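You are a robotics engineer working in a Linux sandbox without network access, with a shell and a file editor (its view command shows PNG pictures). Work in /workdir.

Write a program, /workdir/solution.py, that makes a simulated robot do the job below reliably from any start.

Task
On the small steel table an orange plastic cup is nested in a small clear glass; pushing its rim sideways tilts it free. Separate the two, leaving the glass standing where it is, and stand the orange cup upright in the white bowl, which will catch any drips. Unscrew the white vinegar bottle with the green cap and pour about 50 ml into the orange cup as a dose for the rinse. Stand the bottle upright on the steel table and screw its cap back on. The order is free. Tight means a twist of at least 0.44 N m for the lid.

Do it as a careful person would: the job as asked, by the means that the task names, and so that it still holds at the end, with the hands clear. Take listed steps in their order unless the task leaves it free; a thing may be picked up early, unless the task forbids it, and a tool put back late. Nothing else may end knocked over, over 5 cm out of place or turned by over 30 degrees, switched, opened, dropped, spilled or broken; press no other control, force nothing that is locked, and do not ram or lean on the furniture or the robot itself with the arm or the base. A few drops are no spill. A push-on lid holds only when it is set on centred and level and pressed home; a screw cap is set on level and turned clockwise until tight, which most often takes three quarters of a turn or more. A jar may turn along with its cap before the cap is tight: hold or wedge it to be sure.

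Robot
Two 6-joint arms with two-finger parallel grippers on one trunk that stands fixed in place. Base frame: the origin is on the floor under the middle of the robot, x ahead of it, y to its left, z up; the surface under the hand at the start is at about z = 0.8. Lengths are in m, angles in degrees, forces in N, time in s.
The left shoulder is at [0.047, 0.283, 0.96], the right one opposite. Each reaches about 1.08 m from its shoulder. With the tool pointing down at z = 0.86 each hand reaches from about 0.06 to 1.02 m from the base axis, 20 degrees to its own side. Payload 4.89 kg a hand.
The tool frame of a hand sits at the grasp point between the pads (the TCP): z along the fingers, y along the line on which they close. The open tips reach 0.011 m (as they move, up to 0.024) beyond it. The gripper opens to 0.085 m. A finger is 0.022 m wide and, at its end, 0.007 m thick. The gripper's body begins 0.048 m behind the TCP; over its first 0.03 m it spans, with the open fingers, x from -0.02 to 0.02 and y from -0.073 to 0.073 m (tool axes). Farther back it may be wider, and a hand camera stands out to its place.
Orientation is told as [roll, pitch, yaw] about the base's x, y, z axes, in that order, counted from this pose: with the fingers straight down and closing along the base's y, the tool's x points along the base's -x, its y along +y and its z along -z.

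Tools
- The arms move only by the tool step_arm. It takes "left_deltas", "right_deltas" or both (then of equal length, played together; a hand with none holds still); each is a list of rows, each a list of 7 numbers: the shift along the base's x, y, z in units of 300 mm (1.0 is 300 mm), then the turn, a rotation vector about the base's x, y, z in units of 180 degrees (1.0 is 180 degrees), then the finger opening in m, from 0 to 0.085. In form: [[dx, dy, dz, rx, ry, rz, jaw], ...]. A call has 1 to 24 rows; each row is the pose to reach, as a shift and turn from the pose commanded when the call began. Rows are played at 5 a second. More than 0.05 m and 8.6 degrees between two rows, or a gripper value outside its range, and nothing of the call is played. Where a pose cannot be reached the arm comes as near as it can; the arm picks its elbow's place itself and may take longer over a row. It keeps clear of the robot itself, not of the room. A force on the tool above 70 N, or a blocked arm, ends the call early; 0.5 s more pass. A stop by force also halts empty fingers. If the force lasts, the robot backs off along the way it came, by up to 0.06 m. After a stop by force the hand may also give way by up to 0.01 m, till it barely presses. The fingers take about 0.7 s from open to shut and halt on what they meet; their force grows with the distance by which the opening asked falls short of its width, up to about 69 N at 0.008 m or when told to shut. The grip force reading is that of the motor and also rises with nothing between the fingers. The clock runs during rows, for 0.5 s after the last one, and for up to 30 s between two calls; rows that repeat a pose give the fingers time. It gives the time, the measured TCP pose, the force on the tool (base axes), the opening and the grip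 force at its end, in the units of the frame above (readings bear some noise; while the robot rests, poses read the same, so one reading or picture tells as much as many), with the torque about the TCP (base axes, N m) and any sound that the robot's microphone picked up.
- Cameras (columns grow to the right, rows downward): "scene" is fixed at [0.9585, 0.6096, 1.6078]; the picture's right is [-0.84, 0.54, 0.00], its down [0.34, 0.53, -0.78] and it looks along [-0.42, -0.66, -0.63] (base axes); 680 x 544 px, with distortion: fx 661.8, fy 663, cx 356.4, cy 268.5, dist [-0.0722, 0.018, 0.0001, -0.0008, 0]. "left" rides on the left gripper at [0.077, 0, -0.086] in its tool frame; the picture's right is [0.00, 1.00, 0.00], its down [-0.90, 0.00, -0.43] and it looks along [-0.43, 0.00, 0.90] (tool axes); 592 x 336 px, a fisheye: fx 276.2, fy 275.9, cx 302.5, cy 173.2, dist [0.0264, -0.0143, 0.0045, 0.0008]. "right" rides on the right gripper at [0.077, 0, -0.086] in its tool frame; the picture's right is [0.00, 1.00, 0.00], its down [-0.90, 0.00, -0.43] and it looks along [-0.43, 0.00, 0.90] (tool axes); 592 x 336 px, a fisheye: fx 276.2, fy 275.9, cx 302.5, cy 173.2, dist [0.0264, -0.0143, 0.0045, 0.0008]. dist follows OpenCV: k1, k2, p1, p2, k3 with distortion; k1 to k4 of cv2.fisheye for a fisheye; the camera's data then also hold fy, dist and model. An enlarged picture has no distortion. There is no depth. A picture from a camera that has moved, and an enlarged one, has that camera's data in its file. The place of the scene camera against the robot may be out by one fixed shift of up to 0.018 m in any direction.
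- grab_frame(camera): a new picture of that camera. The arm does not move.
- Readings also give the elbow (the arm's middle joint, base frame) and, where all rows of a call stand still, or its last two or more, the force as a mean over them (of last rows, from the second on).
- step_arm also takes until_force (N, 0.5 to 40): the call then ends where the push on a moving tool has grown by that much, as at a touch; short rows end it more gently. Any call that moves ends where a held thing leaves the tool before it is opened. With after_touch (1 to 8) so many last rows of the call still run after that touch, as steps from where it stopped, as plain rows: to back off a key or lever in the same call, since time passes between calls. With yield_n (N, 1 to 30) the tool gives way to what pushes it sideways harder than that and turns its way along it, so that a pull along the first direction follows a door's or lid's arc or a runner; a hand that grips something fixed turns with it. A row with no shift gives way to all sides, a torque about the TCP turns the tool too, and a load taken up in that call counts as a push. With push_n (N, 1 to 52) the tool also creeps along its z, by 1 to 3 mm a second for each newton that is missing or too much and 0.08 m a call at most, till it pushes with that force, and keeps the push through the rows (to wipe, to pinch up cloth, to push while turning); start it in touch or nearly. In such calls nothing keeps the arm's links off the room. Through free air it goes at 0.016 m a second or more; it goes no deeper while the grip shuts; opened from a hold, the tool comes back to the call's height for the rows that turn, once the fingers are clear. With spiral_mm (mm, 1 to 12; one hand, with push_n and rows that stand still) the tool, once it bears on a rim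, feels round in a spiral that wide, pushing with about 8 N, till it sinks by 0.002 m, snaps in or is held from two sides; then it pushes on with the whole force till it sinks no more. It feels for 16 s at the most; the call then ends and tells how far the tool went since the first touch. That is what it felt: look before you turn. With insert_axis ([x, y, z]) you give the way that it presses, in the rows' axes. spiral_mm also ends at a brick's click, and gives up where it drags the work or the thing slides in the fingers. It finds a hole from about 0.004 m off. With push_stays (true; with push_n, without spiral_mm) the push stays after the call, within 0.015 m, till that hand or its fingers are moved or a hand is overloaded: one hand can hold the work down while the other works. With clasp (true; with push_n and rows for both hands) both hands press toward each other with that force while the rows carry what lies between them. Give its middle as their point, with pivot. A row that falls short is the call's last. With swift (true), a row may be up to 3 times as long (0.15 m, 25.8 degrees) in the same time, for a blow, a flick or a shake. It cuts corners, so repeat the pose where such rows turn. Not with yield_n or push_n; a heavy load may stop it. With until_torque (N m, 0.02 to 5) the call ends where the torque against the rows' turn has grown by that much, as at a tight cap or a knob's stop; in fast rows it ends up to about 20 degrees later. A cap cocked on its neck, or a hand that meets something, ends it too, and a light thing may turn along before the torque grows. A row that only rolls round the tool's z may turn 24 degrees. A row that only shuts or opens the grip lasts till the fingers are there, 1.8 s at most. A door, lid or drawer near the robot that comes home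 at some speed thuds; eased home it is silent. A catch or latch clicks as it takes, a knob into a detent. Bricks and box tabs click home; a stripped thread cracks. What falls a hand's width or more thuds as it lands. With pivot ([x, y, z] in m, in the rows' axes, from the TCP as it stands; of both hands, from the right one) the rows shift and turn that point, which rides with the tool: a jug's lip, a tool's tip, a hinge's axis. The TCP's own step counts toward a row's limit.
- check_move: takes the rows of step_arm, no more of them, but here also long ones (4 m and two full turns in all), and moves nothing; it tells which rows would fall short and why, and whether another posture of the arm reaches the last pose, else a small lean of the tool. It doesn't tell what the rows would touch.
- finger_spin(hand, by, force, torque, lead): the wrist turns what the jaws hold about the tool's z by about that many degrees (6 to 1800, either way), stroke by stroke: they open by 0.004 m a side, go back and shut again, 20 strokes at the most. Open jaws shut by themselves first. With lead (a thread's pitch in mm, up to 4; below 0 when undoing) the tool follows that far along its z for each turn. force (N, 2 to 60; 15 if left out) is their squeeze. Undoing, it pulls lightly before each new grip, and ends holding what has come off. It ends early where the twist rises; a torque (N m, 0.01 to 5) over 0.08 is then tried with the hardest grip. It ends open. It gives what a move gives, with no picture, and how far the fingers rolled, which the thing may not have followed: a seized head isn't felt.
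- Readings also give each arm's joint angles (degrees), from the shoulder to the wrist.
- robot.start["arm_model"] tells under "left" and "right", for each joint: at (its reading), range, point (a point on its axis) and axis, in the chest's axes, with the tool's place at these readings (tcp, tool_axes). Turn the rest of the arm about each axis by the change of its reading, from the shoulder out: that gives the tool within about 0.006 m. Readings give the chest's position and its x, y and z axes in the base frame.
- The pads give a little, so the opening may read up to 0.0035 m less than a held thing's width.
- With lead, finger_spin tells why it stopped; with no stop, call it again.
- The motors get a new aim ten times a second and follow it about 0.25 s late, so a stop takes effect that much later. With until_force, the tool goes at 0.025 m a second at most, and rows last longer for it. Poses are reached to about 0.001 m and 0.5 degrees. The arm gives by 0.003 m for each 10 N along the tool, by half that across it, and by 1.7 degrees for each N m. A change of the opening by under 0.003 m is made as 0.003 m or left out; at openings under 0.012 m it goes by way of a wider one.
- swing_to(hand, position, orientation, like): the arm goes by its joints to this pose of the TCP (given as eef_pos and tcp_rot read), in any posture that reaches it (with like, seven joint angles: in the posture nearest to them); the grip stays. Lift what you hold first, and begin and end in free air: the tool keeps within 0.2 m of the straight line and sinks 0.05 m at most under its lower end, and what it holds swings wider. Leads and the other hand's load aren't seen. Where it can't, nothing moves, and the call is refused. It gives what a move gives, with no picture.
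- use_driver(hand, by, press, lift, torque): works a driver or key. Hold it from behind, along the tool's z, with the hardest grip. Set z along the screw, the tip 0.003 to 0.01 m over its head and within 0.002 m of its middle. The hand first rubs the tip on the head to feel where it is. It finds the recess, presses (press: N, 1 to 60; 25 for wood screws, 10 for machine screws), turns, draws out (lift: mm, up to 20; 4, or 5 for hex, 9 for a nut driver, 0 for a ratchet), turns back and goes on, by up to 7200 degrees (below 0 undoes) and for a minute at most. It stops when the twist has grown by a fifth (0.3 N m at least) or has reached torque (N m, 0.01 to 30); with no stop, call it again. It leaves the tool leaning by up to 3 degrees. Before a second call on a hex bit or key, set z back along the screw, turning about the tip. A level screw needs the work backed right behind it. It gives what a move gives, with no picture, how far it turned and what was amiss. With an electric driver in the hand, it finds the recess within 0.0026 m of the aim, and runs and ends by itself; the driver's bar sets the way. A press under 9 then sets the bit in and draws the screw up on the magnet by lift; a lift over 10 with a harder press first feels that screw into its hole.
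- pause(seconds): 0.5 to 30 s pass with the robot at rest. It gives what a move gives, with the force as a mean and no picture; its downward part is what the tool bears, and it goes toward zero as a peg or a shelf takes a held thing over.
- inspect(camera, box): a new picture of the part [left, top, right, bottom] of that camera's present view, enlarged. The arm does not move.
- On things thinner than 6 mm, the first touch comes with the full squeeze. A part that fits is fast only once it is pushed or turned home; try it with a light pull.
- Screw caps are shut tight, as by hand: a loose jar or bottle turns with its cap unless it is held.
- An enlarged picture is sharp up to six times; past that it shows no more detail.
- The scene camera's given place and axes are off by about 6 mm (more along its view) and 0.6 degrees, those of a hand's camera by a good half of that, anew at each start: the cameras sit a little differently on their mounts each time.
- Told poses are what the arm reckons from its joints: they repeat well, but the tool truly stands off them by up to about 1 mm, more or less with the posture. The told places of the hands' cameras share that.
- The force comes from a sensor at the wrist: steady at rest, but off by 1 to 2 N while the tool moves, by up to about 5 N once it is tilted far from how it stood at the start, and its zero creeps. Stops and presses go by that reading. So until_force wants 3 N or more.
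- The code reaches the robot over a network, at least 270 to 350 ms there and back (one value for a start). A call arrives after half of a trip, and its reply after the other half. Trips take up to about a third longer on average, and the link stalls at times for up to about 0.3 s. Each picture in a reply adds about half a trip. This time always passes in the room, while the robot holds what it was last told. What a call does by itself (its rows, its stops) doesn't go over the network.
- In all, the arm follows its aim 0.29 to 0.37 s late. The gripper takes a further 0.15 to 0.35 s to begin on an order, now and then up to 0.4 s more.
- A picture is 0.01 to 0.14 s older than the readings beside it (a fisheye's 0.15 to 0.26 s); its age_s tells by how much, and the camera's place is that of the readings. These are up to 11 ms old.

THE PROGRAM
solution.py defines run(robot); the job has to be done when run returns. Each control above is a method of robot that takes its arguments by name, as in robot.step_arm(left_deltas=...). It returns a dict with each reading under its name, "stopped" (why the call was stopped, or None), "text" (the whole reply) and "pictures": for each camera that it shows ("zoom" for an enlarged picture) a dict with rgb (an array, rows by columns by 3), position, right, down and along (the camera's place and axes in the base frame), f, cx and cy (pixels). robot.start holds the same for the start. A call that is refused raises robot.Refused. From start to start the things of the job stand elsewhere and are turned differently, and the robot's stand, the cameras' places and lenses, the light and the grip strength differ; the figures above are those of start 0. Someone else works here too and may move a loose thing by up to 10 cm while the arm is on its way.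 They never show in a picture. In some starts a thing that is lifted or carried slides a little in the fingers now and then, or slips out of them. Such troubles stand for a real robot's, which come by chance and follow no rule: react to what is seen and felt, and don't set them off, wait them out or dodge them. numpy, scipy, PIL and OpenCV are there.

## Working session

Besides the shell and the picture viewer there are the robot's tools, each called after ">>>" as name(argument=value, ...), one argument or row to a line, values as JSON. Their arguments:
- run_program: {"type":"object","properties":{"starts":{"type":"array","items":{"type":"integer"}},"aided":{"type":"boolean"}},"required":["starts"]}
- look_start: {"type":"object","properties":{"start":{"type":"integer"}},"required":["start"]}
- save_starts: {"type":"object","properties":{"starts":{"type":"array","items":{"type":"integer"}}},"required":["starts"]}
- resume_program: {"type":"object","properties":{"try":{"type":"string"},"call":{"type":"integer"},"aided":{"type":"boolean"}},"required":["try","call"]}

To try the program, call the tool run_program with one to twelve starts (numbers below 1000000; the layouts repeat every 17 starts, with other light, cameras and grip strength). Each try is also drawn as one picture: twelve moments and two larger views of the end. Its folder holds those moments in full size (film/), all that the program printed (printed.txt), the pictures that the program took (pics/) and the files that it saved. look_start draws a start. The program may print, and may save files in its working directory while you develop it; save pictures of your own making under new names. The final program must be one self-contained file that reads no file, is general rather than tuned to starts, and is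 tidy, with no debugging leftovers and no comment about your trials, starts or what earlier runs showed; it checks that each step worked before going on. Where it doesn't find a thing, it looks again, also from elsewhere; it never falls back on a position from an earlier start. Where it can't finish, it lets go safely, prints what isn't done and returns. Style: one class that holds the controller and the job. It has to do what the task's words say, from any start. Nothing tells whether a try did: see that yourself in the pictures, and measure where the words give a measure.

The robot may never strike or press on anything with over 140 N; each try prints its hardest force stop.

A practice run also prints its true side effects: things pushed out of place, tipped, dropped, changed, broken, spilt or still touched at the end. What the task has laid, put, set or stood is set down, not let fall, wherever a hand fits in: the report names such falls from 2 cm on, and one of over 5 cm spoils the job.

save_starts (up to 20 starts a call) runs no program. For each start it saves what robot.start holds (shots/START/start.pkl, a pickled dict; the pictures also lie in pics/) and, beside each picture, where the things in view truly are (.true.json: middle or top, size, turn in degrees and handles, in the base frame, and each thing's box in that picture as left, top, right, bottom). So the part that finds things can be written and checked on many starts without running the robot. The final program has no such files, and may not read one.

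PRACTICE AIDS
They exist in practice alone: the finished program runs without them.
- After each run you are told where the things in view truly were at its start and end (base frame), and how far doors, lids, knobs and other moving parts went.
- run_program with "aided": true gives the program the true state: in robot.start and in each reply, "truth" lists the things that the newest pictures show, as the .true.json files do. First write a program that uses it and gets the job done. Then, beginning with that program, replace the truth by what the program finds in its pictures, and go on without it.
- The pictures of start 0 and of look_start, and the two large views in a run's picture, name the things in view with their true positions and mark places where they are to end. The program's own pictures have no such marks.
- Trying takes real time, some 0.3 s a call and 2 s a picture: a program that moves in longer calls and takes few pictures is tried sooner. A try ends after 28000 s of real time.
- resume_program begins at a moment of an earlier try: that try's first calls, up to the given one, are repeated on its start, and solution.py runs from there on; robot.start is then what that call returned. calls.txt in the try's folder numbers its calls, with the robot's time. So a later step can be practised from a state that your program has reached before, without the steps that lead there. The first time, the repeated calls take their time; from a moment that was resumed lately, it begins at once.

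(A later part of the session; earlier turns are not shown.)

```bash
cd /workdir; sed -n 1,330p dev/p3_ctl.py
```

```text
# ---------------------------------------------------------------- the controller and the job

class VinegarDose:
    """Moves the arms along checked paths, keeps track of the things on the table and does the job."""

    DOSE = 50.0     # ml
    TIGHT = 0.7     # N m
    RUN_ON = 1.2    # seconds for which the stream goes on after a picture that calls for a stop
    PARK = {'left': np.array([0.42, 0.42, 1.20]), 'right': np.array([0.34, -0.30, 1.26])}

    def __init__(self, robot):
        self.robot = robot
        self.now = robot.start
        self.aim = {hand: self.pose(hand) for hand in HANDS}
        self.jaw = dict.fromkeys(HANDS, OPEN)
        self.load = dict.fromkeys(HANDS, ())
        self.error = {camera: np.zeros(6) for camera in ('scene', *HANDS)}
        self.gain = {camera: np.ones(3) for camera in self.error}
        self.first = {camera: self.as_view(camera, picture) for camera, picture in robot.start['pictures'].items()}
        self.mount = {}
        for hand in HANDS:
            p, rot = self.pose(hand)
            position, axes = self.first[hand]['told']
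            self.mount[hand] = (position - p) @ rot, rot.T @ axes
        self.table = None
        self.oriented = False
        self.place = {}
        self.glanced = {}                    # where the scene camera last showed each thing
        self.random = np.random.default_rng(0)
        self.holding = dict.fromkeys(HANDS)  # the name of the thing in each hand
        self.held = {}                       # for each of these: its reference point and axis, in the tool frame
        self.bias = {}                       # how far the hand's camera is out on each of these
        self.cap = 'on'                      # 'on' the bottle, 'askew' on it, 'held', 'loose' on the table or 'astray'
        self.grip_axes = None                # the holding hand's axes while the bottle stands
        self.tilt = None                     # how far the lifted bottle is tipped; None while it stands
        self.steepest = 0.0                  # the farthest that it has been tipped
        self.tipping = None                  # the azimuth to which it is tipped, and the hand's axes before that
        self.dry_wall = None                 # how grey the empty cup's inner wall looks
        self.poured = 0.0
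        self.to_do = [STAND_CUP, POUR, CLOSE_BOTTLE]

    # ------------------------------------------------------------ readings and motion

    def call(self, control, **arguments):
        reply = getattr(self.robot, control)(**arguments)
        if 'left_eef_pos' in reply:
            self.now = reply
        return reply

    def pose(self, hand):
        angles = Rotation.from_euler('xyz', self.now[hand + '_tcp_rot'], degrees=True)
        return np.array(self.now[hand + '_eef_pos'], float), angles.as_matrix() @ TOOL_DOWN

    def joints(self, hand):
        return np.delete(np.array(self.now[hand + '_joint angles'], float), 2)

    def wrist(self, hand):
        return 1 if self.joints(hand)[4] > 0 else -1

    def width(self, hand):
        return self.now[hand + '_width']

    def rows(self, hand, p, rot):
        shifts = (p - self.aim[hand][0]) / 0.3
        turns = Rotation.from_matrix(rot @ self.aim[hand][1].T).as_rotvec() / np.pi
        return [[*map(float, shift), *map(float, spin), float(self.jaw[hand])] for shift, spin in zip(shifts, turns)]

    def play(self, hand, p, rot, **stops):
        """Play one pose a row. Tells why the arm stopped early, which is an error unless a stop was asked for."""
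        for first in range(0, len(p), 20):
            part = p[first:first + 20], rot[first:first + 20]
            stopped = self.call('step_arm', **{hand + '_deltas': self.rows(hand, *part)}, **stops)['stopped']
            self.aim[hand] = self.pose(hand) if stopped or 'push_n' in stops else (part[0][-1], part[1][-1])
            if stopped and stops:
                return stopped
            if stopped:
                raise RuntimeError(f'the {hand} arm was stopped: {stopped}')
            if np.linalg.norm(self.pose(hand)[0] - self.aim[hand][0]) > 0.015:
                self.call('pause', seconds=0.5)
                if np.linalg.norm(self.pose(hand)[0] - self.aim[hand][0]) > 0.015:
                    self.aim[hand] = self.pose(hand)
                    raise RuntimeError(f'the {hand} arm fell short of its path')
        return None

    def follow(self, hand, path, speed=0.2, spin=36.0, rest=1, **stops):
        """Follow a path, speeding up and slowing down smoothly; speed is in m/s and spin in degrees/s."""
        p, rot = path
        turns = Rotation.from_matrix(rot[1:] @ np.swapaxes(rot[:-1], 1, 2)).as_rotvec()
        lengths = 5 * np.maximum(np.linalg.norm(np.diff(p, axis=0), axis=1) / speed,
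                                 np.degrees(np.linalg.norm(turns, axis=1)) / spin) + 1e-6
        count = int(np.ceil(lengths.sum() + (1.3 if lengths.sum() > 1 else 0)))
        pace = np.minimum(1, np.minimum(np.arange(count) + 1, count - np.arange(count)) / 2.2)
        where = np.interp(np.cumsum(pace) / pace.sum() * lengths.sum(), np.append(0, np.cumsum(lengths)), range(len(p)))
        where = np.append(where, [where[-1]] * rest)
        index = np.minimum(where.astype(int), len(p) - 2)
        part = (where - index)[:, None]
        return self.play(hand, p[index] + part * (p[index + 1] - p[index]),
                         Rotation.from_rotvec(part * turns[index]).as_matrix() @ rot[index], **stops)

    def line(self, hand, p, rot=None, **how):
        return self.follow(hand, between(self.aim[hand], (p, self.aim[hand][1] if rot is None else rot)), **how)

    def feel(self, hand, p, force=6.0, speed=0.02):
        """Go straight to p unless the hand meets something on the way; tells whether it did."""
        return self.line(hand, p, speed=speed, rest=0, until_force=force) is not None

    def set_jaw(self, hand, opening):
        self.jaw[hand] = opening
        self.play(hand, *(np.array([part] * 2) for part in self.aim[hand]))

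    def holds(self, hand):
        """Whether something keeps the fingers from the opening asked."""
        return self.width(hand) > self.jaw[hand] + 0.0015

    # ------------------------------------------------------------ planning

    def things(self, ignore=()):
        shapes = dict(bottle=(0.035, TABLE_Z + 0.14), neck=(0.022, TABLE_Z + 0.213), cup=(0.034, NESTED_RIM_Z),
                      glass=(0.038, TABLE_Z + 0.052), bowl=(0.066, BOWL_RIM[0]), mug=(0.042, MUG_RIM[0]),
                      handle=(0.072, TABLE_Z + 0.066), cap=(0.022, TABLE_Z + 0.036))
        part_of = dict(neck='bottle', handle='mug', bowl='bowl' if 'bowl' in self.place else 'cup')
        absent = {*ignore} if self.tilt is None else {*ignore, 'bottle'}
        return [post(self.place[part_of.get(name, name)], *shape) for name, shape in shapes.items()
                if part_of.get(name, name) in self.place and not {name, part_of.get(name)} & absent]

    def obstacles(self, ignore=()):
        return furniture(self.table) + self.things(ignore) + ([] if 'table' in ignore else [table_top(self.table)])

    def balls(self, hand, q=None):
        opening = self.width(hand) if len(self.load[hand]) else self.jaw[hand]
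        return padded(*robot_balls(hand, self.joints(hand) if q is None else q, opening, self.load[hand]))

    def gaps(self, hand, q, ignore=(), jaw=None, load=None, other=None):
        """Clearance of joint sets from all that is not to be ignored; by default as the hands are now."""
        if other is None and 'other arm' not in ignore:
            other = self.balls(OTHER[hand])
        if jaw is None:
            jaw = self.width(hand) if len(self.load[hand]) else self.jaw[hand]
        return clearance(hand, q, jaw, self.obstacles(ignore), self.load[hand] if load is None else load, other)

    def path_gap(self, hand, path, wrist, **scene):
        """Least clearance along paths (the last but one axis of their positions); -1 if a joint would jump."""
        q = arm_joints(hand, *path, wrist)
        smooth = (np.abs(np.diff(q, axis=-2)) < 45).all((-1, -2))
        return np.where(smooth, self.gaps(hand, np.where(smooth[..., None, None], q, np.nan), **scene).min(-1), -1)

    def route(self, hand, start, goal, wrist, level=False, tries=500, **scene):
        """A clear path between two poses, or None. With level, the tool only turns about the vertical.

        Where no path straight across at some height is clear, trees of random legs grow from both ends until they meet.
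        """
        first, last = (arm_joints(hand, *end, wrist) for end in (start, goal))
        slack = np.nan_to_num(1.5 * np.abs(out_of_range(first)))

        def room(q):
            """Clearance of joint sets; a joint that starts outside its working range may stay that far out."""
            return self.gaps(hand, q - np.clip(out_of_range(q), -slack, slack), **scene)

        ends = np.maximum(room(np.array([first, last])), -0.02)
        if ends[1] < 0:
            return None

        def leg(a, b):
            qa, qb = arm_joints(hand, *a, wrist), arm_joints(hand, *b, wrist)
            if level or not np.isfinite(qa + qb).all():
                roll = arm_joints(hand, *between(a, b), wrist)[:, 5]
                return between(a, b, long_way=(np.abs(np.diff(roll)) > 180).any())
            count = int(max(np.abs(qb - qa)[:3].max() / 1.5, np.abs(qb - qa).max() / 4)) + 2
            return arm_chain(hand, np.linspace(qa, qb, count))[:2]

        def margin(p, end, gap):
            """The margin is smaller only close to an end that has less room itself, and most so straight over it."""
            far, aside = np.linalg.norm(p - end, axis=1), np.linalg.norm((p - end)[:, :2], axis=1)
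            least = np.minimum(gap - 0.003 + aside / 2, 0.01)
            return np.clip(gap - 0.003 + 0.15 * np.maximum(far - 0.05, 0), least, 0.025)

        def clear(path):
            q = arm_joints(hand, *path, wrist)
            need = np.minimum(margin(path[0], start[0], ends[0]), margin(path[0], goal[0], ends[1]))
            return (np.abs(np.diff(q, axis=0)) < 45).all() and (room(q) >= need).all()

        low, high = sorted((start[0][2], goal[0][2]))
        for z in (low, high, high + 0.03, high + 0.07, high + 0.12, high + 0.18):
            a, b = ((at_height(p, max(p[2], z)), rot) for p, rot in (start, goal))
            if clear(path := joined(between(start, a), leg(a, b), between(b, goal))):
                return path
        trees = [[start]], [[goal]]
        for k in range(tries):
            near, far = trees[k % 2], trees[1 - k % 2]
            chain = near[int(len(near) * self.random.random() ** 2)]
            towards = self.random.uniform(0, 0.5) * (far[0][0][0] - chain[-1][0])
            spin = Rotation.from_rotvec(self.random.normal(0, 0.3, 3) * (UP if level else 1)).as_matrix()
            via = chain[-1][0] + towards + self.random.normal(0, 0.06, 3), spin @ chain[-1][1]
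            if not clear(leg(chain[-1], via)):
                continue
            near.append(chain + [via])
            for other in far[:1] + sorted(far[1:], key=lambda other: np.linalg.norm(other[-1][0] - via[0]))[:2]:
                if clear(leg(via, other[-1])):
                    poses = (near[-1] + other[::-1])[::-1 if k % 2 else 1]
                    return joined(*(leg(a, b) for a, b in zip(poses, poses[1:])))
        return None

    def travel(self, hand, goal, wrist=None, level=False, ignore=(), **how):
        """Go to a pose by a clear path."""
        if wrist is not None and wrist != self.wrist(hand):
            self.flip_wrist(hand, wrist)
        path = self.route(hand, self.aim[hand], goal, self.wrist(hand), level, ignore=ignore)
        if path is None:
            raise RuntimeError(f'there is no clear way for the {hand} arm')
        self.follow(hand, path, **how)

    def resting_pose(self, hand, wrist):
        if wrist > 0:
            return self.PARK[hand], TOOL_DOWN
        side = 1 if hand == 'left' else -1
        return self.PARK[hand] + (0.14, -0.08 * side, 0.0), pointing(-45 * side, 20)

    def parked_balls(self, hand):
        return self.balls(hand, arm_joints(hand, *self.resting_pose(hand, 1), 1))

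    def park(self, hand, wrist=1):
        goal = self.resting_pose(hand, wrist)
        if wrist != self.wrist(hand):
            self.flip_wrist(hand, wrist)
        elif np.linalg.norm(self.aim[hand][0] - goal[0]) > 0.03:
            self.travel(hand, goal)

    def flip_wrist(self, hand, wrist):
        """Bend the wrist to its other side, high up beside the table."""
        self.park(OTHER[hand])
        self.travel(hand, self.resting_pose(hand, -wrist))
        p, rot = self.resting_pose(hand, wrist)
        self.call('swing_to', hand=hand, position=p.tolist(),
                  orientation=Rotation.from_matrix(rot @ TOOL_DOWN).as_euler('xyz', degrees=True).tolist(),
                  like=np.insert(arm_joints(hand, p, rot, wrist), 2, 0.0).tolist())
        self.call('pause', seconds=0.5)
        self.aim[hand] = self.pose(hand)
        if self.wrist(hand) != wrist:
            raise RuntimeError(f'the {hand} wrist did not take the posture asked for')

    def effort(self, hand, q):
        """A rough cost, in degrees, of going to joint sets from where the arm is."""
        return np.nan_to_num(np.abs(q - self.joints(hand)) @ (1, 1, 1, 0.5, 0.5, 0.3), nan=1e6)

    # ------------------------------------------------------------ cameras

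    def as_view(self, camera, picture):
        axes = np.stack([picture['right'], picture['down'], picture['along']], 1)
        told = np.array(picture['position'], float), axes
        return corrected(dict(picture, camera=camera, told=told, gain=self.gain[camera]), self.error[camera])

    def camera_at(self, camera, pose=None):
        """The model of a camera, a hand's with the hand at a pose."""
        if camera == 'scene':
            return corrected(self.first[camera], self.error[camera])
        (p, rot), (offset, axes) = pose or self.pose(camera), self.mount[camera]
        return corrected(dict(self.first[camera], told=(p + rot @ offset, rot @ axes)), self.error[camera])

    def picture(self, camera, middle=None, radius=None):
        """A new picture; with middle and radius, the enlarged part that shows that ball, if it is in view."""
        if middle is not None:
            model = self.camera_at(camera)
            rows, columns = model['rgb'].shape[:2]
            u, v = project(model, middle)
            half = radius * model['f'] / np.linalg.norm(middle - model['position'])
            frame = np.clip([u - half, v - half, u + half, v + half], 0, [columns, rows] * 2).astype(int)
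            if (frame[2:] - frame[:2] > max(half, 16)).all():
                return self.as_view(camera, self.call('inspect', camera=camera, box=frame.tolist())['pictures']['zoom'])
        if camera in HANDS:
            return self.as_view(camera, self.call('inspect', camera=camera, box=ABOVE_FINGERS)['pictures']['zoom'])
        return self.as_view(camera, self.call('grab_frame', camera=camera)['pictures'][camera])

    def look_at(self, hand, target, spot=(0.0, 0.0, 0.10), dips=(90, 75, 60, 45), avoid=None):
        """Bring the hand to where the target lies at the spot of its tool frame, in view of its camera."""
        rot, lean = overhead(dips)
        p = target - rot @ np.array(spot)
        q = arm_joints(hand, p, rot, 1)
        cost = self.effort(hand, q) + 4 * lean + np.where(self.gaps(hand, q) > 0.025, 0, 1e6)
        if avoid is not None:
            cost += 300 * np.maximum(rot[..., 0] @ avoid, 0)
        if cost.min() >= 1e6:
            raise RuntimeError(f'the {hand} hand has no place to look from')
        self.travel(hand, (p[cost.argmin()], rot[cost.argmin()]), wrist=1, rest=2)

    def fit_camera(self, camera, sightings, known=None):
        """Find how a camera sits, from sightings (picture, point as placed by that picture alone).

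        All sightings are of the cap on the standing bottle, unless known lists their true points.
        Returns the worst miss across the lines of sight.
        """
        spread = np.repeat([0.012, 0.01] if camera == 'scene' else [0.003, 0.006], 3)
        local = [(point - view['position']) @ view['axes'] for view, point in sightings]

        def misses(x):
            points = known or [at_height(sightings[0][1][:2] + x[6:], CAP_Z)] * len(sightings)
            for (view, _), seen, point in zip(sightings, local, points):
                model = corrected(view, x[:6])
                miss = (point - model['position']) @ model['axes'] - seen
                depth = miss @ unit(seen)
                yield miss - depth * unit(seen), depth, np.linalg.norm(seen)

        def misfit(x):
            weighed = [np.append(across / 0.002, depth / 0.04) / distance for across, depth, distance in misses(x)]
            return np.concatenate([x[:6] / spread, x[6:], *weighed])

        x = least_squares(misfit, np.zeros(8), x_scale=0.003).x
        self.error[camera] = x[:6]
        return max(np.linalg.norm(across) for across, _, _ in misses(x))

    def calibrate(self, hand):
        """Learn how a hand's camera sits on its mount, by looking at the bottle's cap from all round."""
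        if self.error[hand].any() or self.cap != 'on':
            return
        self.park(OTHER[hand])
        for _ in range(3):
            self.locate(hand, 'bottle')
            rot, lean = overhead((90, 75, 60))
            stations = [((0, 0, 0.05), -80), ((0.05, 0.04, 0.13), -40), ((0, 0, 0.05), 0), ((0, 0, 0.05), 80)]
            rots = np.stack([rot @ turn(UP, roll) for _, roll in stations], 1)
            spots = np.array([spot for spot, _ in stations])
            p = self.place['bottle'] - (rots @ spots[..., None])[..., 0]
            q = arm_joints(hand, p, rots, 1)
            usable = (self.gaps(hand, q).min(1) > 0.012) & (np.ptp(q[..., 5], axis=1) < 200)
            best = np.argmin(self.effort(hand, q[:, 0]) + 8 * lean + np.where(usable, 0, 1e7))
            if not usable[best]:
                return
            sightings = []
            for pose in zip(p[best], rots[best]):
                self.travel(hand, pose, spin=40, rest=2)
```

```bash
cd /workdir; sed -n 330,520p dev/p3_ctl.py
```

```text
                self.travel(hand, pose, spin=40, rest=2)
                seen = self.sight(self.picture(hand, self.place['bottle'], 0.036), 'bottle', 0.02)
                if seen is None:
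                    break
                sightings.append((seen['view'], seen['free']))
            if len(sightings) == len(stations) and self.fit_camera(hand, sightings) < 0.001:
                self.place['bottle'] = self.sight(corrected(seen['view'], self.error[hand]), 'bottle', 0.03)['place']
                return
            self.error[hand] = np.zeros(6)
        raise RuntimeError(f"the {hand} camera's pictures of the cap do not agree")

    # ------------------------------------------------------------ finding things

    def inset(self, p):
        """How far places lie inside the table's edges."""
        return (TABLE_HALF - np.abs(p[..., :2] - self.table[:2])).min(-1)

    def on_table(self, p):
        return self.inset(p) > -0.005

    def under_cup(self):
        """What the cup stands in or on. Once it stands in the bowl, the two share one place."""
        if 'glass' not in self.place:
            return 'glass'
        if 'bowl' not in self.place:
            return 'bowl'
        cup = self.place.get('cup', UP)
        return next((name for name in ('glass', 'bowl') if apart(self.place[name], cup) < 0.03), 'table')

    def sight(self, view, name, within=None):
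        """Where a picture shows a thing, anywhere on the table or within so much of its known place; or None."""
        def accept(p):
            if within is None:
                return self.on_table(p)
            return np.linalg.norm((p - self.place[name])[..., :2], axis=-1) < within

        if name == 'bottle' and self.cap in ('on', 'askew'):
            return find_coloured(view, 'green', CAP_ON_BOTTLE, CAP_Z, accept)
        if name == 'bottle':
            return find_coloured(view, 'green', COLLAR, TABLE_Z + COLLAR_HEIGHT, accept)
        if name == 'cap':
            found = [find_coloured(view, 'green', CAP, LAID_CAP_Z, accept)]
            if self.cap == 'astray':
                found += [find_coloured(view, 'green', CAP, ROLLING_CAP_Z, accept, heading(azimuth))
                          for azimuth in range(0, 180, 6)]
            return max(filter(None, found), key=lambda seen: seen['score'], default=None)
        z, radius, least = dict(bowl=(*BOWL_RIM, 0.45 if within is None else 0.28), mug=(*MUG_RIM, 0.6),
                                cup=(CUP_RIM_Z[self.under_cup()], CUP_RADIUS, 1.25))[name]
        if within is None:
            grid = level_grid(self.table, TABLE_HALF + 0.05, 0.002, z)
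        else:
            grid = level_grid(self.place[name], [within + radius + 0.014] * 2, max(radius / 70, within / 80), z)
        scores = rim_scores(view, grid, radius, name == 'cup')
        if name == 'cup':
            scores += mouth_scores(view, grid, radius)
        if within is None:
            scores *= self.on_table(grid)
        if name == 'mug':
            for other, room in (('cup', 0.06), ('glass', 0.06), ('bowl', 0.09), ('bottle', 0.09)):
                if other in self.place:
                    scores *= np.linalg.norm((grid - self.place[other])[..., :2], axis=-1) > room
        place, score = peak(scores, grid)
        rival = (scores * (np.linalg.norm(grid - place, axis=-1) > 0.025)).max()
        if score < max(least, rival + 0.15) or not accept(place):
            return None
        return dict(place=place, free=place, score=score - (name == 'cup'), view=view)

    def note(self, views, names):
        """Take each thing's place from the picture that shows it best; tells which were seen."""
        seen = []
        for name in names:
            found = [f for f in (self.sight(view, name) for view in views) if f is not None]
            if found:
                self.place[name] = max(found, key=lambda f: f['score'] - 0.5 * (f['view']['camera'] == 'scene')
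                                       - 0.5 * np.linalg.norm(f['place'] - f['view']['position']))['place']
                seen.append(name)
        return seen

    def survey(self, hand, names):
        """Look down on the table part by part with a hand's camera, until all these things are found."""
        missing = list(names)
        for x in (0.0, 0.2, -0.2, 0.1, -0.1):
            self.look_at(hand, self.table + (x, 0, 0), spot=(0.0, 0.0, 0.33))
            seen = self.note([self.picture(hand)], missing)
            missing = [name for name in missing if name not in seen]
            if not missing:
                return

    def peek(self, hand, name):
        """Look closely at a thing's known place from where the hand is; gives the sighting, if the thing is there."""
        size = dict(bottle=0.02, cap=0.02, cup=0.04, bowl=0.068)[name]
        seen = self.sight(self.picture(hand, self.place[name], size + 0.02), name, 0.02)
        if seen is not None:
            self.place[name] = seen['place']
        return seen

    def spot(self, hand, name, within):
        """Look for a thing from where the hand is; tells whether it is within so much of its known place."""
        expected = self.place[name]
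        if self.peek(hand, name) is None and not self.note([self.picture(hand)], [name]):
            self.glance(name)
            return False
        return apart(self.place[name], expected) < within

    def locate(self, hand, name):
        """Find a thing from close by, following it if it has been moved."""
        for attempt in range(6):
            expected = self.place[name]
            side = heading(120 * attempt) if attempt else None
            self.look_at(hand, expected, spot=(0.02, 0.0, 0.17 if name == 'bowl' else 0.11), avoid=side)
            if self.spot(hand, name, 0.02):
                return
            if attempt and apart(self.place[name], expected) < 0.001:
                self.survey(hand, [name])
        raise RuntimeError(f'the {name} is not to be found')

    def confirm(self, hand, name, within):
        """As spot, but a thing that is not seen at all is then looked for from elsewhere."""
        expected = self.place[name]
        if self.spot(hand, name, within):
            return True
        if self.place[name] is expected:
            self.locate(hand, name)
        return False

    def glance(self, *names):
        """Follow with the scene camera any of these things that has been moved a little way.

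        That camera is the less exact, so a sighting that only repeats its last one does not overrule a hand's.
        It cannot make out the collar of the open bottle.
        """
        view = self.picture('scene')
        for name in names:
            if name in self.held or name not in self.place or name == 'bottle' and self.cap != 'on':
                continue
            seen = self.sight(view, name)
            if seen is not None and seen['score'] > 0.6:
                place = seen['place']
                if 0.025 < apart(place, self.place[name]) < 0.13 and apart(place, self.glanced.get(name, UP)) > 0.025:
                    self.place[name] = place
                self.glanced[name] = place

    def calibrate_scene(self):
        """Learn how the scene camera sits from the things that a hand's camera has placed; gives its picture."""
        scene, pairs = self.picture('scene'), []
        for name in ('cup', 'bottle', 'bowl'):
            view, error = corrected(scene, self.error['scene']), self.error['scene']
            seen = self.sight(view, name, 0.04 if pairs else 0.12)
            if seen is not None:
                pairs.append(((view, seen['free']), self.place[name]))
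                if self.fit_camera('scene', *zip(*pairs)) > 0.008:
                    pairs.pop()
                    self.error['scene'] = error
        return corrected(scene, self.error['scene'])

    def get_bearings(self):
        """Find the table and the things on it, and calibrate the right hand's camera and the scene camera."""
        needed = ('bottle', 'cup', 'bowl')
        views = list(self.first.values())
        if self.table is not None:
            views += [self.picture(camera) for camera in self.first]
        self.table = find_table(views)
        for camera, view in self.first.items():
            self.gain[camera] = view['gain'] = white_balance(view, self.table)
        self.note(views, needed + ('mug',))
        self.park('left')
        if missing := [name for name in needed if name not in self.place]:
            self.note([self.picture('scene')], missing)
        if missing := [name for name in needed if name not in self.place]:
            self.survey('right', missing)
        if missing := [name for name in needed if name not in self.place]:
            raise RuntimeError(f'the {missing[0]} is not to be found')
        self.calibrate('right')
        self.locate('right', 'cup')
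        self.locate('right', 'bowl')
        self.park('right')
        scene = self.calibrate_scene()
        self.table = find_table([scene] + [self.first[hand] for hand in HANDS])
        self.note([scene], ['mug'])
        if 'mug' not in self.place:
            self.survey('left', ['mug'])
        self.oriented = True
```

```bash
cd /workdir; sed -n 1,420p dev/p4_job.py
```

```text
    # ------------------------------------------------------------ things in the hands

    def carry(self, hand, name, origin, axis):
        """Note that a hand holds a thing, whose reference point and axis are given in the tool frame."""
        self.holding[hand] = name
        self.held[name] = origin, axis
        self.load[hand] = stack_balls(origin, axis, dict(cup=CUP_BALLS, bottle=BOTTLE_BALLS, cap=CAP_BALLS)[name])

    def take(self, hand, name, place, axis=UP):
        p, rot = self.pose(hand)
        self.bias.pop(name, None)
        self.carry(hand, name, (place - p) @ rot, axis @ rot)

    def grip(self, hand, name, opening):
        self.set_jaw(hand, opening)
        low, high = dict(cup=(0.045, 0.067), bottle=(0.058, 0.07), cap=(0.03, 0.04))[name]
        if not (self.holds(hand) and low < self.width(hand) < high):
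            self.set_jaw(hand, min(opening + 0.03, OPEN))
            raise RuntimeError(f'the {name} is not between the fingers')

    def release(self, hand, opening=OPEN):
        self.held.pop(self.holding[hand], None)
        self.holding[hand], self.load[hand] = None, ()
        self.set_jaw(hand, opening)

    def set_down(self, hand, opening):
        """Lower the held thing until it meets the table, and let go of it."""
        name = self.holding[hand]
        force, resting = (7, TABLE_Z) if name == 'bottle' else (4, LAID_CAP_Z)
        reach = self.held_place(hand)[2] - resting + 0.025
        if not self.feel(hand, self.aim[hand][0] - reach * UP, force, speed=0.012):
            raise RuntimeError(f'the {name} does not meet the table')
        self.release(hand, opening)

    def held_place(self, hand):
        """Where the reference point of the thing in a hand is."""
        p, rot = self.pose(hand)
        return p + rot @ self.held[self.holding[hand]][0]

    def placing(self, name, place, rot):
        """The tool pose, close to the axes rot, that has a held thing upright at a place."""
        origin, axis = self.held[name]
        rot = righted(rot, axis)
        return place - rot @ origin, rot

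    def seen_in_hand(self, hand, name, mark):
        """Where a mark on a held thing is now, given where it was (both in the tool frame); None if it is not seen.

        The mark is the middle of the cup's rim, of the bottle's collar or of the cap.
        """
        p, rot = self.pose(hand)
        axis = self.held[name][1]
        centre, up = p + rot @ mark, rot @ axis
        if name == 'bottle':
            height = collar_height(self.picture(hand, centre - 0.01 * up, 0.042), centre, up)
            return None if height is None else mark + height * axis
        if name == 'cup':
            view = self.picture(hand, centre - 0.03 * up, 0.062)
            fits = [fit_outline(view, outline, CUP, centre, up) for outline in blobs(view, 'orange', 15000, 9)]
        else:
            view = self.picture(hand, centre, 0.036)
            middle, side = project(view, centre + np.outer([0, 0.012], rot[:, 1]))[:, 0]
            arcs = [outline[np.abs(outline[:, 0] - middle) < side - middle]
                    for outline in blobs(view, 'green', 15000, 9)]
            fits = [fit_outline(view, arc, CAP, centre, up) for arc in arcs if len(arc) > 100]
        found = [(place - p) @ rot for place, borne in fits
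                 if borne > 0.45 or borne > 0.35 and np.linalg.norm(place - centre) < 0.009]
        found = [seen for seen in found if (np.abs(seen - mark) < (0.018, 0.008, 0.02)).all()]
        return min(found, key=lambda seen: np.linalg.norm(seen - mark), default=None)

    def check_hold(self, hand, name):
        """Make sure that the hand still holds the thing, and follow it if it is seen to have slid.

        The first look after gripping only teaches how far the camera is out on it.
        """
        if not self.holds(hand):
            raise RuntimeError(f'the {name} has slipped out of the fingers')
        origin, axis = self.held[name]
        mark = origin + COLLAR_HEIGHT * (name == 'bottle') * axis
        seen = self.seen_in_hand(hand, name, mark + self.bias.get(name, 0.0))
        if seen is not None:
            slide = seen - self.bias.setdefault(name, seen - mark) - mark
            self.carry(hand, name, origin + slide * (1, 0, 1), axis)

    def bottle_has_slid(self):
        """Whether the bottle is seen to have slid too far in the fingers to go on with it."""
        self.check_hold(HOLDER, 'bottle')
        foot, axis = self.held['bottle']
        return np.linalg.norm(foot + GRIP_HEIGHT * axis) > 0.015

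    def check_bottle(self):
        if self.bottle_has_slid():
            raise RuntimeError('the bottle has slid in the fingers')

    # ------------------------------------------------------------ the cup

    def plan_cup(self):
        """The hand that moves the cup, and its axes as it takes it."""
        options = []
        for hand, (dip, roll) in itertools.product(HANDS, [(90, 0), *itertools.product((80, 70, 60), (0, 180))]):
            rots = np.array([pointing(azimuth, dip, roll) for azimuth in range(0, 360, 15)])
            (first, first_risk), (last, last_risk) = (self.cup_stations(hand, rots, name) for name in ('cup', 'bowl'))
            cost = (np.nan_to_num(np.abs(first[:, None] - last).sum(-1), nan=1e6) / 2 + 6 * (90 - dip)
                    + (first_risk + self.effort(hand, first) / 4)[:, None] + last_risk).min(1)
            options.append((cost.min(), hand, rots[cost.argmin()]))
        cost, *plan = min(options, key=lambda option: option[0])
        if cost >= 1e6:
            raise RuntimeError('neither hand reaches both the cup and the bowl')
        return plan

    def cup_stations(self, hand, rots, name):
        """Joint sets for holding the cup where a thing stands, with each of these tool axes, and their risk."""
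        p = at_height(self.place[name], STOOD_RIM_Z) + np.outer([0, 0.045, 0.09], UP)
        q = arm_joints(hand, p, rots[:, None], 1)
        close = ('cup', 'glass', 'bowl') if 'bowl' in (name, self.under_cup()) else ('cup', 'glass')
        gap = self.gaps(hand, q, close, OPEN, (), self.parked_balls(OTHER[hand])).min(1)
        return q[:, 0], np.where(gap > 0.008, 6000 * np.maximum(0.035 - gap, 0), 1e6)

    def reach_cup(self):
        """Bring open fingers round the cup's rim, following the cup if it is moved meanwhile; gives the hand."""
        for _ in range(4):
            hand, rot = self.plan_cup()
            self.calibrate(hand)
            self.park(OTHER[hand])
            self.jaw[hand] = OPEN
            self.travel(hand, (self.place['cup'] + 0.075 * UP, rot), wrist=1, rest=2)
            if not self.confirm(hand, 'cup', 0.02):
                continue
            self.line(hand, self.place['cup'] + 0.035 * UP, speed=0.08, rest=2)
            if (self.spot(hand, 'cup', 0.008) and not self.feel(hand, self.place['cup'] - 0.003 * UP, force=5)
                    and self.spot(hand, 'cup', 0.006)):
                return hand
            self.line(hand, at_height(self.aim[hand][0], NESTED_RIM_Z + 0.075), speed=0.08)
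        raise RuntimeError('the fingers did not get round the cup')

    def lift_cup(self, hand, pose):
        """Lift the cup straight up from the pose in which the hand gripped it, until it clears the bowl."""
        p, rot = pose
        self.line(hand, p + 0.025 * UP, rot, speed=0.03, spin=6, rest=0)
        self.line(hand, at_height(p, STOOD_RIM_Z + 0.085), speed=0.06, rest=2)

    def glass_stayed(self, lift):
        """Whether the scene camera shows the glass's rim on the table rather than higher up by lift."""
        view = self.picture('scene')
        grids = (level_grid(self.place['glass'], (0.055, 0.055), 0.001, GLASS_RIM[0] + rise) for rise in (0.0, lift))
        standing, lifted = (rim_scores(view, grid, GLASS_RIM[1], False)[43:-43, 43:-43].max() for grid in grids)
        return lifted < max(standing, 0.22)

    def free_cup(self, hand):
        """Push the rim of the gripped cup sideways, so that it tilts free of the glass, and lift it out."""
        p, rot = self.aim[hand]
        heel = self.place['glass'] - CUP_HEIGHT * UP + CUP[1][1] * rot[:, 1]
        for angle in (4.0, 7.0, 10.0):
            tilt = turn(np.cross(UP, rot[:, 1]), angle)
            self.line(hand, heel + tilt @ (p - heel), tilt @ rot, speed=0.01, spin=6)
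            self.lift_cup(hand, (p, rot))
            if self.glass_stayed(self.aim[hand][0][2] - p[2]):
                return
            self.feel(hand, p, force=5)
        self.release(hand)
        self.place['cup'] = self.place['glass']
        raise RuntimeError('the glass comes up with the cup')

    def take_cup(self):
        hand = self.reach_cup()
        self.grip(hand, 'cup', 0.057)
        nested = self.under_cup() == 'glass'
        rim = self.place.pop('cup')
        self.take(hand, 'cup', rim)
        self.check_hold(hand, 'cup')
        if nested:
            self.place['glass'] = rim
            self.free_cup(hand)
        else:
            self.lift_cup(hand, self.aim[hand])
        self.check_hold(hand, 'cup')

    def hold_over_bowl(self, hand):
        """Bring the cup to where the bowl is seen under it."""
        self.glance('bottle')
        for attempt in range(6):
            over = at_height(self.place['bowl'], STOOD_RIM_Z + 0.08)
            upright = righted(self.aim[hand][1], self.held['cup'][1])
            rots = np.array([turn(UP, angle) @ upright for angle in range(-165, 166, 15)])
            q, risk = self.cup_stations(hand, rots, 'bowl')
            rot = rots[np.argmin(self.effort(hand, q) + risk)]
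            self.travel(hand, self.placing('cup', over, rot), level=True, speed=0.12, rest=2)
            if self.spot(hand, 'bowl', 0.015):
                return
            if apart(self.place['bowl'], over) < 0.001:
                aside = over + 0.05 * (1 + attempt) * UP - 0.05 * at_height(rot[:, 0], 0)
                self.travel(hand, self.placing('cup', aside, rot), level=True, speed=0.12, rest=2)
                self.spot(hand, 'bowl', 0.015)
        raise RuntimeError('the bowl is not under the cup')

    def stand_cup(self):
        hand, = (hand for hand in HANDS if self.holding[hand] == 'cup')
        self.hold_over_bowl(hand)
        self.check_hold(hand, 'cup')
        rim, rot = at_height(self.place['bowl'], STOOD_RIM_Z), self.aim[hand][1]
        self.line(hand, *self.placing('cup', rim + 0.06 * UP, rot), speed=0.06, rest=0)
        self.feel(hand, self.placing('cup', rim - 0.008 * UP, rot)[0], force=4)
        self.check_hold(hand, 'cup')
        p = self.aim[hand][0]
        if self.held_place(hand)[2] > STOOD_RIM_Z + 0.008:
            self.line(hand, at_height(p, STOOD_RIM_Z + 0.085), speed=0.06)
            raise RuntimeError('the cup does not reach the floor of the bowl')
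        self.release(hand)
        self.place['cup'] = rim
        self.line(hand, p + 0.075 * UP, speed=0.08, rest=2)
        if not self.spot(hand, 'cup', 0.02) or apart(self.place['cup'], self.place['bowl']) > 0.015:
            raise RuntimeError('the cup does not stand in the bowl')
        del self.place['bowl']
        self.to_do.remove(STAND_CUP)

    # ------------------------------------------------------------ taking and opening the bottle

    def tippings(self, wrist, rot, foot):
        """Clear ways to tip the bottle over the cup, best first: (cost, azimuth, tool axes before, joints before).

        rot are any tool axes with the bottle vertical, and foot is the middle of its foot in the tool frame.
        """
        axis = rot.T @ UP
        scene = dict(jaw=0.064, load=stack_balls(foot, axis, BOTTLE_BALLS), other=self.parked_balls(HELPER))
        facing = np.degrees(np.arctan2(rot[1, 2], rot[0, 2]))
        sides = np.array([-110, -90, -70, -50, 50, 70, 90, 110])
        found = []
        for towards in range(0, 360, 15):
            uprights = np.array([turn(UP, towards + side - facing) @ rot for side in sides])
            p, rots = pour_poses(self.place['cup'], towards, uprights, foot + MOUTH_HEIGHT * axis, TILTS)
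            room = self.path_gap(HOLDER, (p, rots), wrist, ignore=('bottle', 'cup', 'bowl', 'table'), **scene)
            for k in np.flatnonzero(room > 0.012):
                if self.path_gap(HOLDER, (p[k], rots[k]), wrist, ignore=('bottle',), **scene) > 0.005:
                    q = arm_joints(HOLDER, p[k], rots[k], wrist)
                    overhang = max(0.05 - self.inset(p[k, 0]), 0)
                    cost = (4000 * max(0.045 - room[k], 0) + 2000 * overhang + 1.5 * abs(abs(sides[k]) - 90)
                            + np.ptp(q[:, :5], axis=0).sum() / 4 + 2 * max(35 - np.abs(q[:, 4]).min(), 0))
                    found.append((cost, towards, uprights[k], q[0]))
        return sorted(found, key=lambda way: way[0])

    def cap_axes(self, hand, place, other):
        """Tool axes, pointing down, for work on the cap of a bottle at a place, and the hand's least clearance there.

        other are the balls of the other arm.
        """
        rots, _ = overhead((90,), range(0, 360, 20))
        p = at_height(place, CAP_Z + 0.012) + np.outer([0, 0.03, 0.06], UP)
        q = arm_joints(hand, p, rots[:, None], 1)
        roll = np.nan_to_num(np.abs(q[:, 0, 5]))
        return rots[roll.argmin()], self.gaps(hand, q[roll < 160], ('bottle',), 0.056, (), other).min()

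    def plan_bottle(self, place):
        """The wrist's posture and the tool axes for taking a bottle at a place from the side, or None."""
        grip = at_height(place, TABLE_Z + GRIP_HEIGHT)
        scene = dict(ignore=('bottle',), other=self.parked_balls(HELPER))
        options = []
        for wrist, dip in itertools.product((-1, 1), (5, 12)):
            rots = np.array([pointing(azimuth, dip) for azimuth in range(-180, 180, 10)])
            inwards = np.array([0.11, 0.07, 0.035, 0, 0, 0])[:, None] * rots[:, None, :, 2]
            p = grip - inwards + np.outer([0, 0, 0, 0, 0.05, 0.10], UP)
            q = arm_joints(HOLDER, p, rots[:, None], wrist)
            room = self.path_gap(HOLDER, (p, rots[:, None]), wrist, jaw=OPEN, load=(), **scene)
            usable = [k for k in np.flatnonzero(room > 0.01)
                      if self.cap_axes(HELPER, place, padded(*robot_balls(HOLDER, q[k, 3], 0.064)))[1] > 0.012]
            ways = self.tippings(wrist, rots[0], -GRIP_HEIGHT * UP @ rots[0]) if usable else []
            for k in usable if ways else ():
                costs = [way[0] + np.abs(way[3] - q[k, -1]).sum() / 3 for way in ways]
                cost = min(costs) + 5000 * max(0.04 - room[k], 0) + 2 * max(35 - np.abs(q[k, :, 4]).min(), 0) + 5 * dip
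                options.append((cost, wrist, rots[k], q[k, 3], ways[np.argmin(costs)][3]))
        for _, wrist, rot, holding, before in sorted(options, key=lambda option: option[0])[:8]:
            load = stack_balls(-GRIP_HEIGHT * UP @ rot, UP @ rot, BOTTLE_BALLS)
            _, cost = self.cap_stations(self.cap_places(place), padded(*robot_balls(HOLDER, holding, 0.064, load)))
            ends = (grip + 0.03 * UP, rot), arm_chain(HOLDER, before)[:2]
            if (cost < 150).sum() > 3 and self.route(HOLDER, *ends, wrist, True, 60, jaw=0.064, load=load, **scene):
                return wrist, rot
        return None

    def free_places(self, name, room, step=0.05):
        """Places away from the table's edges where all things but one leave so much room, and the room at each."""
        places = level_grid(self.table, TABLE_HALF - 0.07, step, TABLE_Z).reshape(-1, 3)
        left = np.min([distance_to(thing, places) for thing in self.things((name,))], axis=0)
        return places[left > room], left[left > room]

    def better_place(self):
        """A free place, not far from the bottle, where the two hands can work on it."""
        places, room = self.free_places('bottle', 0.06)
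        away = np.linalg.norm((places - self.place['bottle'])[:, :2], axis=1)
        cost = away + np.linalg.norm(places - self.table, axis=1) + 2 * np.maximum(0.1 - room, 0)
        for k in [k for k in np.argsort(cost) if away[k] > 0.05][:12]:
            if self.plan_bottle(places[k]) is not None:
                return places[k]
        raise RuntimeError('there is no place where the two hands can work on the bottle')

    def move_bottle(self):
        """Carry the shut bottle by its cap, close over the table, to a better place."""
        if self.cap != 'on':
            raise RuntimeError('the open bottle stands where the hands cannot work on it')
        goal = self.better_place()
        hand = max(HANDS, key=lambda hand: min(0.04, *(self.cap_axes(hand, place, self.parked_balls(OTHER[hand]))[1]
                                                       for place in (self.place['bottle'], goal))))
        self.calibrate(hand)
        self.park(OTHER[hand])
        self.over_cap(hand)
        self.onto_cap(hand)
        self.grip(hand, 'cap', 0.026)
        self.take(hand, 'bottle', at_height(self.place['bottle'], TABLE_Z))
        self.line(hand, self.aim[hand][0] + 0.02 * UP, speed=0.04)
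        try:
            self.travel(hand, self.placing('bottle', at_height(goal, TABLE_Z + 0.02), self.aim[hand][1]), level=True,
                        ignore=('bottle',), speed=0.08)
        finally:
            self.place['bottle'] = at_height(self.aim[hand][0], CAP_Z)
            self.set_down(hand, 0.056)
        self.line(hand, self.place['bottle'] + 0.07 * UP, speed=0.08, rest=2)
        if not self.spot(hand, 'bottle', 0.02):
            raise RuntimeError('the bottle does not stand where it was put')

    def take_bottle(self):
        """Grip the standing bottle from the side, with the other hand looking on from above."""
        for _ in range(4):
            self.glance('bottle', 'cup')
            plan = self.plan_bottle(self.place['bottle'])
            if plan is None:
                self.move_bottle()
                continue
            wrist, rot = plan
            self.calibrate(HELPER)
            self.park(HELPER)
            grip = at_height(self.place['bottle'], TABLE_Z + GRIP_HEIGHT)
            self.jaw[HOLDER] = OPEN
            self.travel(HOLDER, (grip - 0.11 * rot[:, 2], rot), wrist=wrist)
            above, _ = self.cap_axes(HELPER, grip, self.balls(HOLDER))
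            self.travel(HELPER, (at_height(grip, CAP_Z + 0.07), above), wrist=1, rest=2)
            if not self.confirm(HELPER, 'bottle', 0.012):
                continue
            grip = at_height(self.place['bottle'], TABLE_Z + GRIP_HEIGHT)
            self.line(HOLDER, grip - 0.055 * rot[:, 2], speed=0.08)
            if (self.spot(HELPER, 'bottle', 0.003) and not self.feel(HOLDER, grip, force=6)
                    and self.spot(HELPER, 'bottle', 0.004)):
                self.grip_bottle()
                return
            self.line(HOLDER, grip - 0.11 * rot[:, 2], speed=0.08)
        raise RuntimeError('the fingers did not get round the bottle')

    def grip_bottle(self):
        self.set_jaw(HOLDER, 0.072)
        self.grip(HOLDER, 'bottle', 0.054)
        self.take(HOLDER, 'bottle', at_height(self.place['bottle'], TABLE_Z))
        self.grip_axes = self.aim[HOLDER][1]

    def spin(self, by, force, torque):
        """Turn the cap with the helping hand, following its thread; gives the reply."""
        reply = self.call('finger_spin', hand=HELPER, by=by, force=force, torque=torque, lead=3 * np.sign(by))
        self.aim[HELPER] = self.pose(HELPER)
        return reply

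    def over_cap(self, hand):
        """Bring a hand, pointing down, over the cap on the bottle."""
        rot, _ = self.cap_axes(hand, self.place['bottle'], self.balls(OTHER[hand]))
        self.jaw[hand] = 0.056
        self.travel(hand, (at_height(self.place['bottle'], CAP_Z + 0.06), rot), wrist=1, rest=2)
        if not self.spot(hand, 'bottle', 0.015):
            raise RuntimeError('the cap is not seen under the hand')
        self.line(hand, at_height(self.place['bottle'], CAP_Z + 0.045), speed=0.06, rest=0)

    def onto_cap(self, hand):
        """Lower the open fingers round the cap on the bottle."""
        if self.feel(hand, at_height(self.place['bottle'], CAP_Z + 0.012), force=6):
            raise RuntimeError('the fingers met the cap on their way down')

    def unscrew(self):
        self.over_cap(HELPER)
        self.take(HOLDER, 'bottle', at_height(self.place['bottle'], TABLE_Z))
        self.onto_cap(HELPER)
        for force, torque in ((30, 1.5), (45, 2.0), (60, 3.0)):
            if 'come off' in self.spin(-720, force, torque)['text']:
                break
        else:
            raise RuntimeError('the cap does not come off')
        self.jaw[HELPER] = self.width(HELPER) - 0.004
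        self.cap = 'held'
        self.take(HELPER, 'cap', self.pose(HELPER)[0] - 0.012 * UP)
        self.place['bottle'] = at_height(self.place['bottle'], TABLE_Z + COLLAR_HEIGHT)
        if self.feel(HELPER, self.aim[HELPER][0] + 0.035 * UP, force=8):
            raise RuntimeError('the cap still hangs on the bottle')
        self.check_hold(HELPER, 'cap')

    def cap_costs(self, places, rots, other):
        """The cost of holding the cap, by place and by axes of the helping hand, and the effort to get there."""
        p = places[:, None, None] - 0.012 * rots[:, None, :, 2] + np.outer([0, 0.058, 0.118], UP)
        q = arm_joints(HELPER, p, rots[:, None], 1)
        gap = self.gaps(HELPER, q, ('table', 'cap'), 0.06, (), other).min(-1)
        effort = self.effort(HELPER, q[:, :, 0])
        return effort / 4 + np.where(gap > 0.008, 5000 * np.maximum(0.04 - gap, 0), 1e6), effort

    def cap_stations(self, places, other):
        """The best axes, pointing down, for holding the cap at each of these places, and their cost."""
        rots, _ = overhead((90,), range(0, 360, 30))
        cost, effort = self.cap_costs(places, rots, other)
        return rots[(cost + effort).argmin(1)], cost.min(1)

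    def cap_places(self, bottle):
        """Free places where the cap of a bottle at a place might be put."""
        places = self.free_places('bottle', 0.04, 0.026)[0] + (LAID_CAP_Z - TABLE_Z) * UP
        return places[np.abs(np.linalg.norm((places - bottle)[:, :2], axis=1) - 0.19) < 0.09]

    def lay_cap(self):
        """Set the cap down on a free part of the table, out of the way of the pour."""
        hand = HELPER
        self.glance('cup')
        places = self.cap_places(self.place['bottle'])
        rots, cost = self.cap_stations(places, self.balls(HOLDER))
        cost += 500 * np.linalg.norm((places - self.place['bottle'])[:, :2], axis=1)
        cost += 1500 * np.maximum(0.1 - self.inset(places), 0)
        for _, towards, upright, _ in self.ways_to_pour()[:1]:
            self.tipping = towards, upright
            middles, radii = self.balls(HOLDER, arm_joints(HOLDER, *self.tip_path(TILTS), self.wrist(HOLDER)))
            room = (np.linalg.norm(places[:, None, None] - middles, axis=-1) - radii).min((1, 2))
            cost += 8000 * np.maximum(0.075 - room, 0)
        for k in [k for k in np.argsort(cost) if cost[k] < 1e6][:10]:
```

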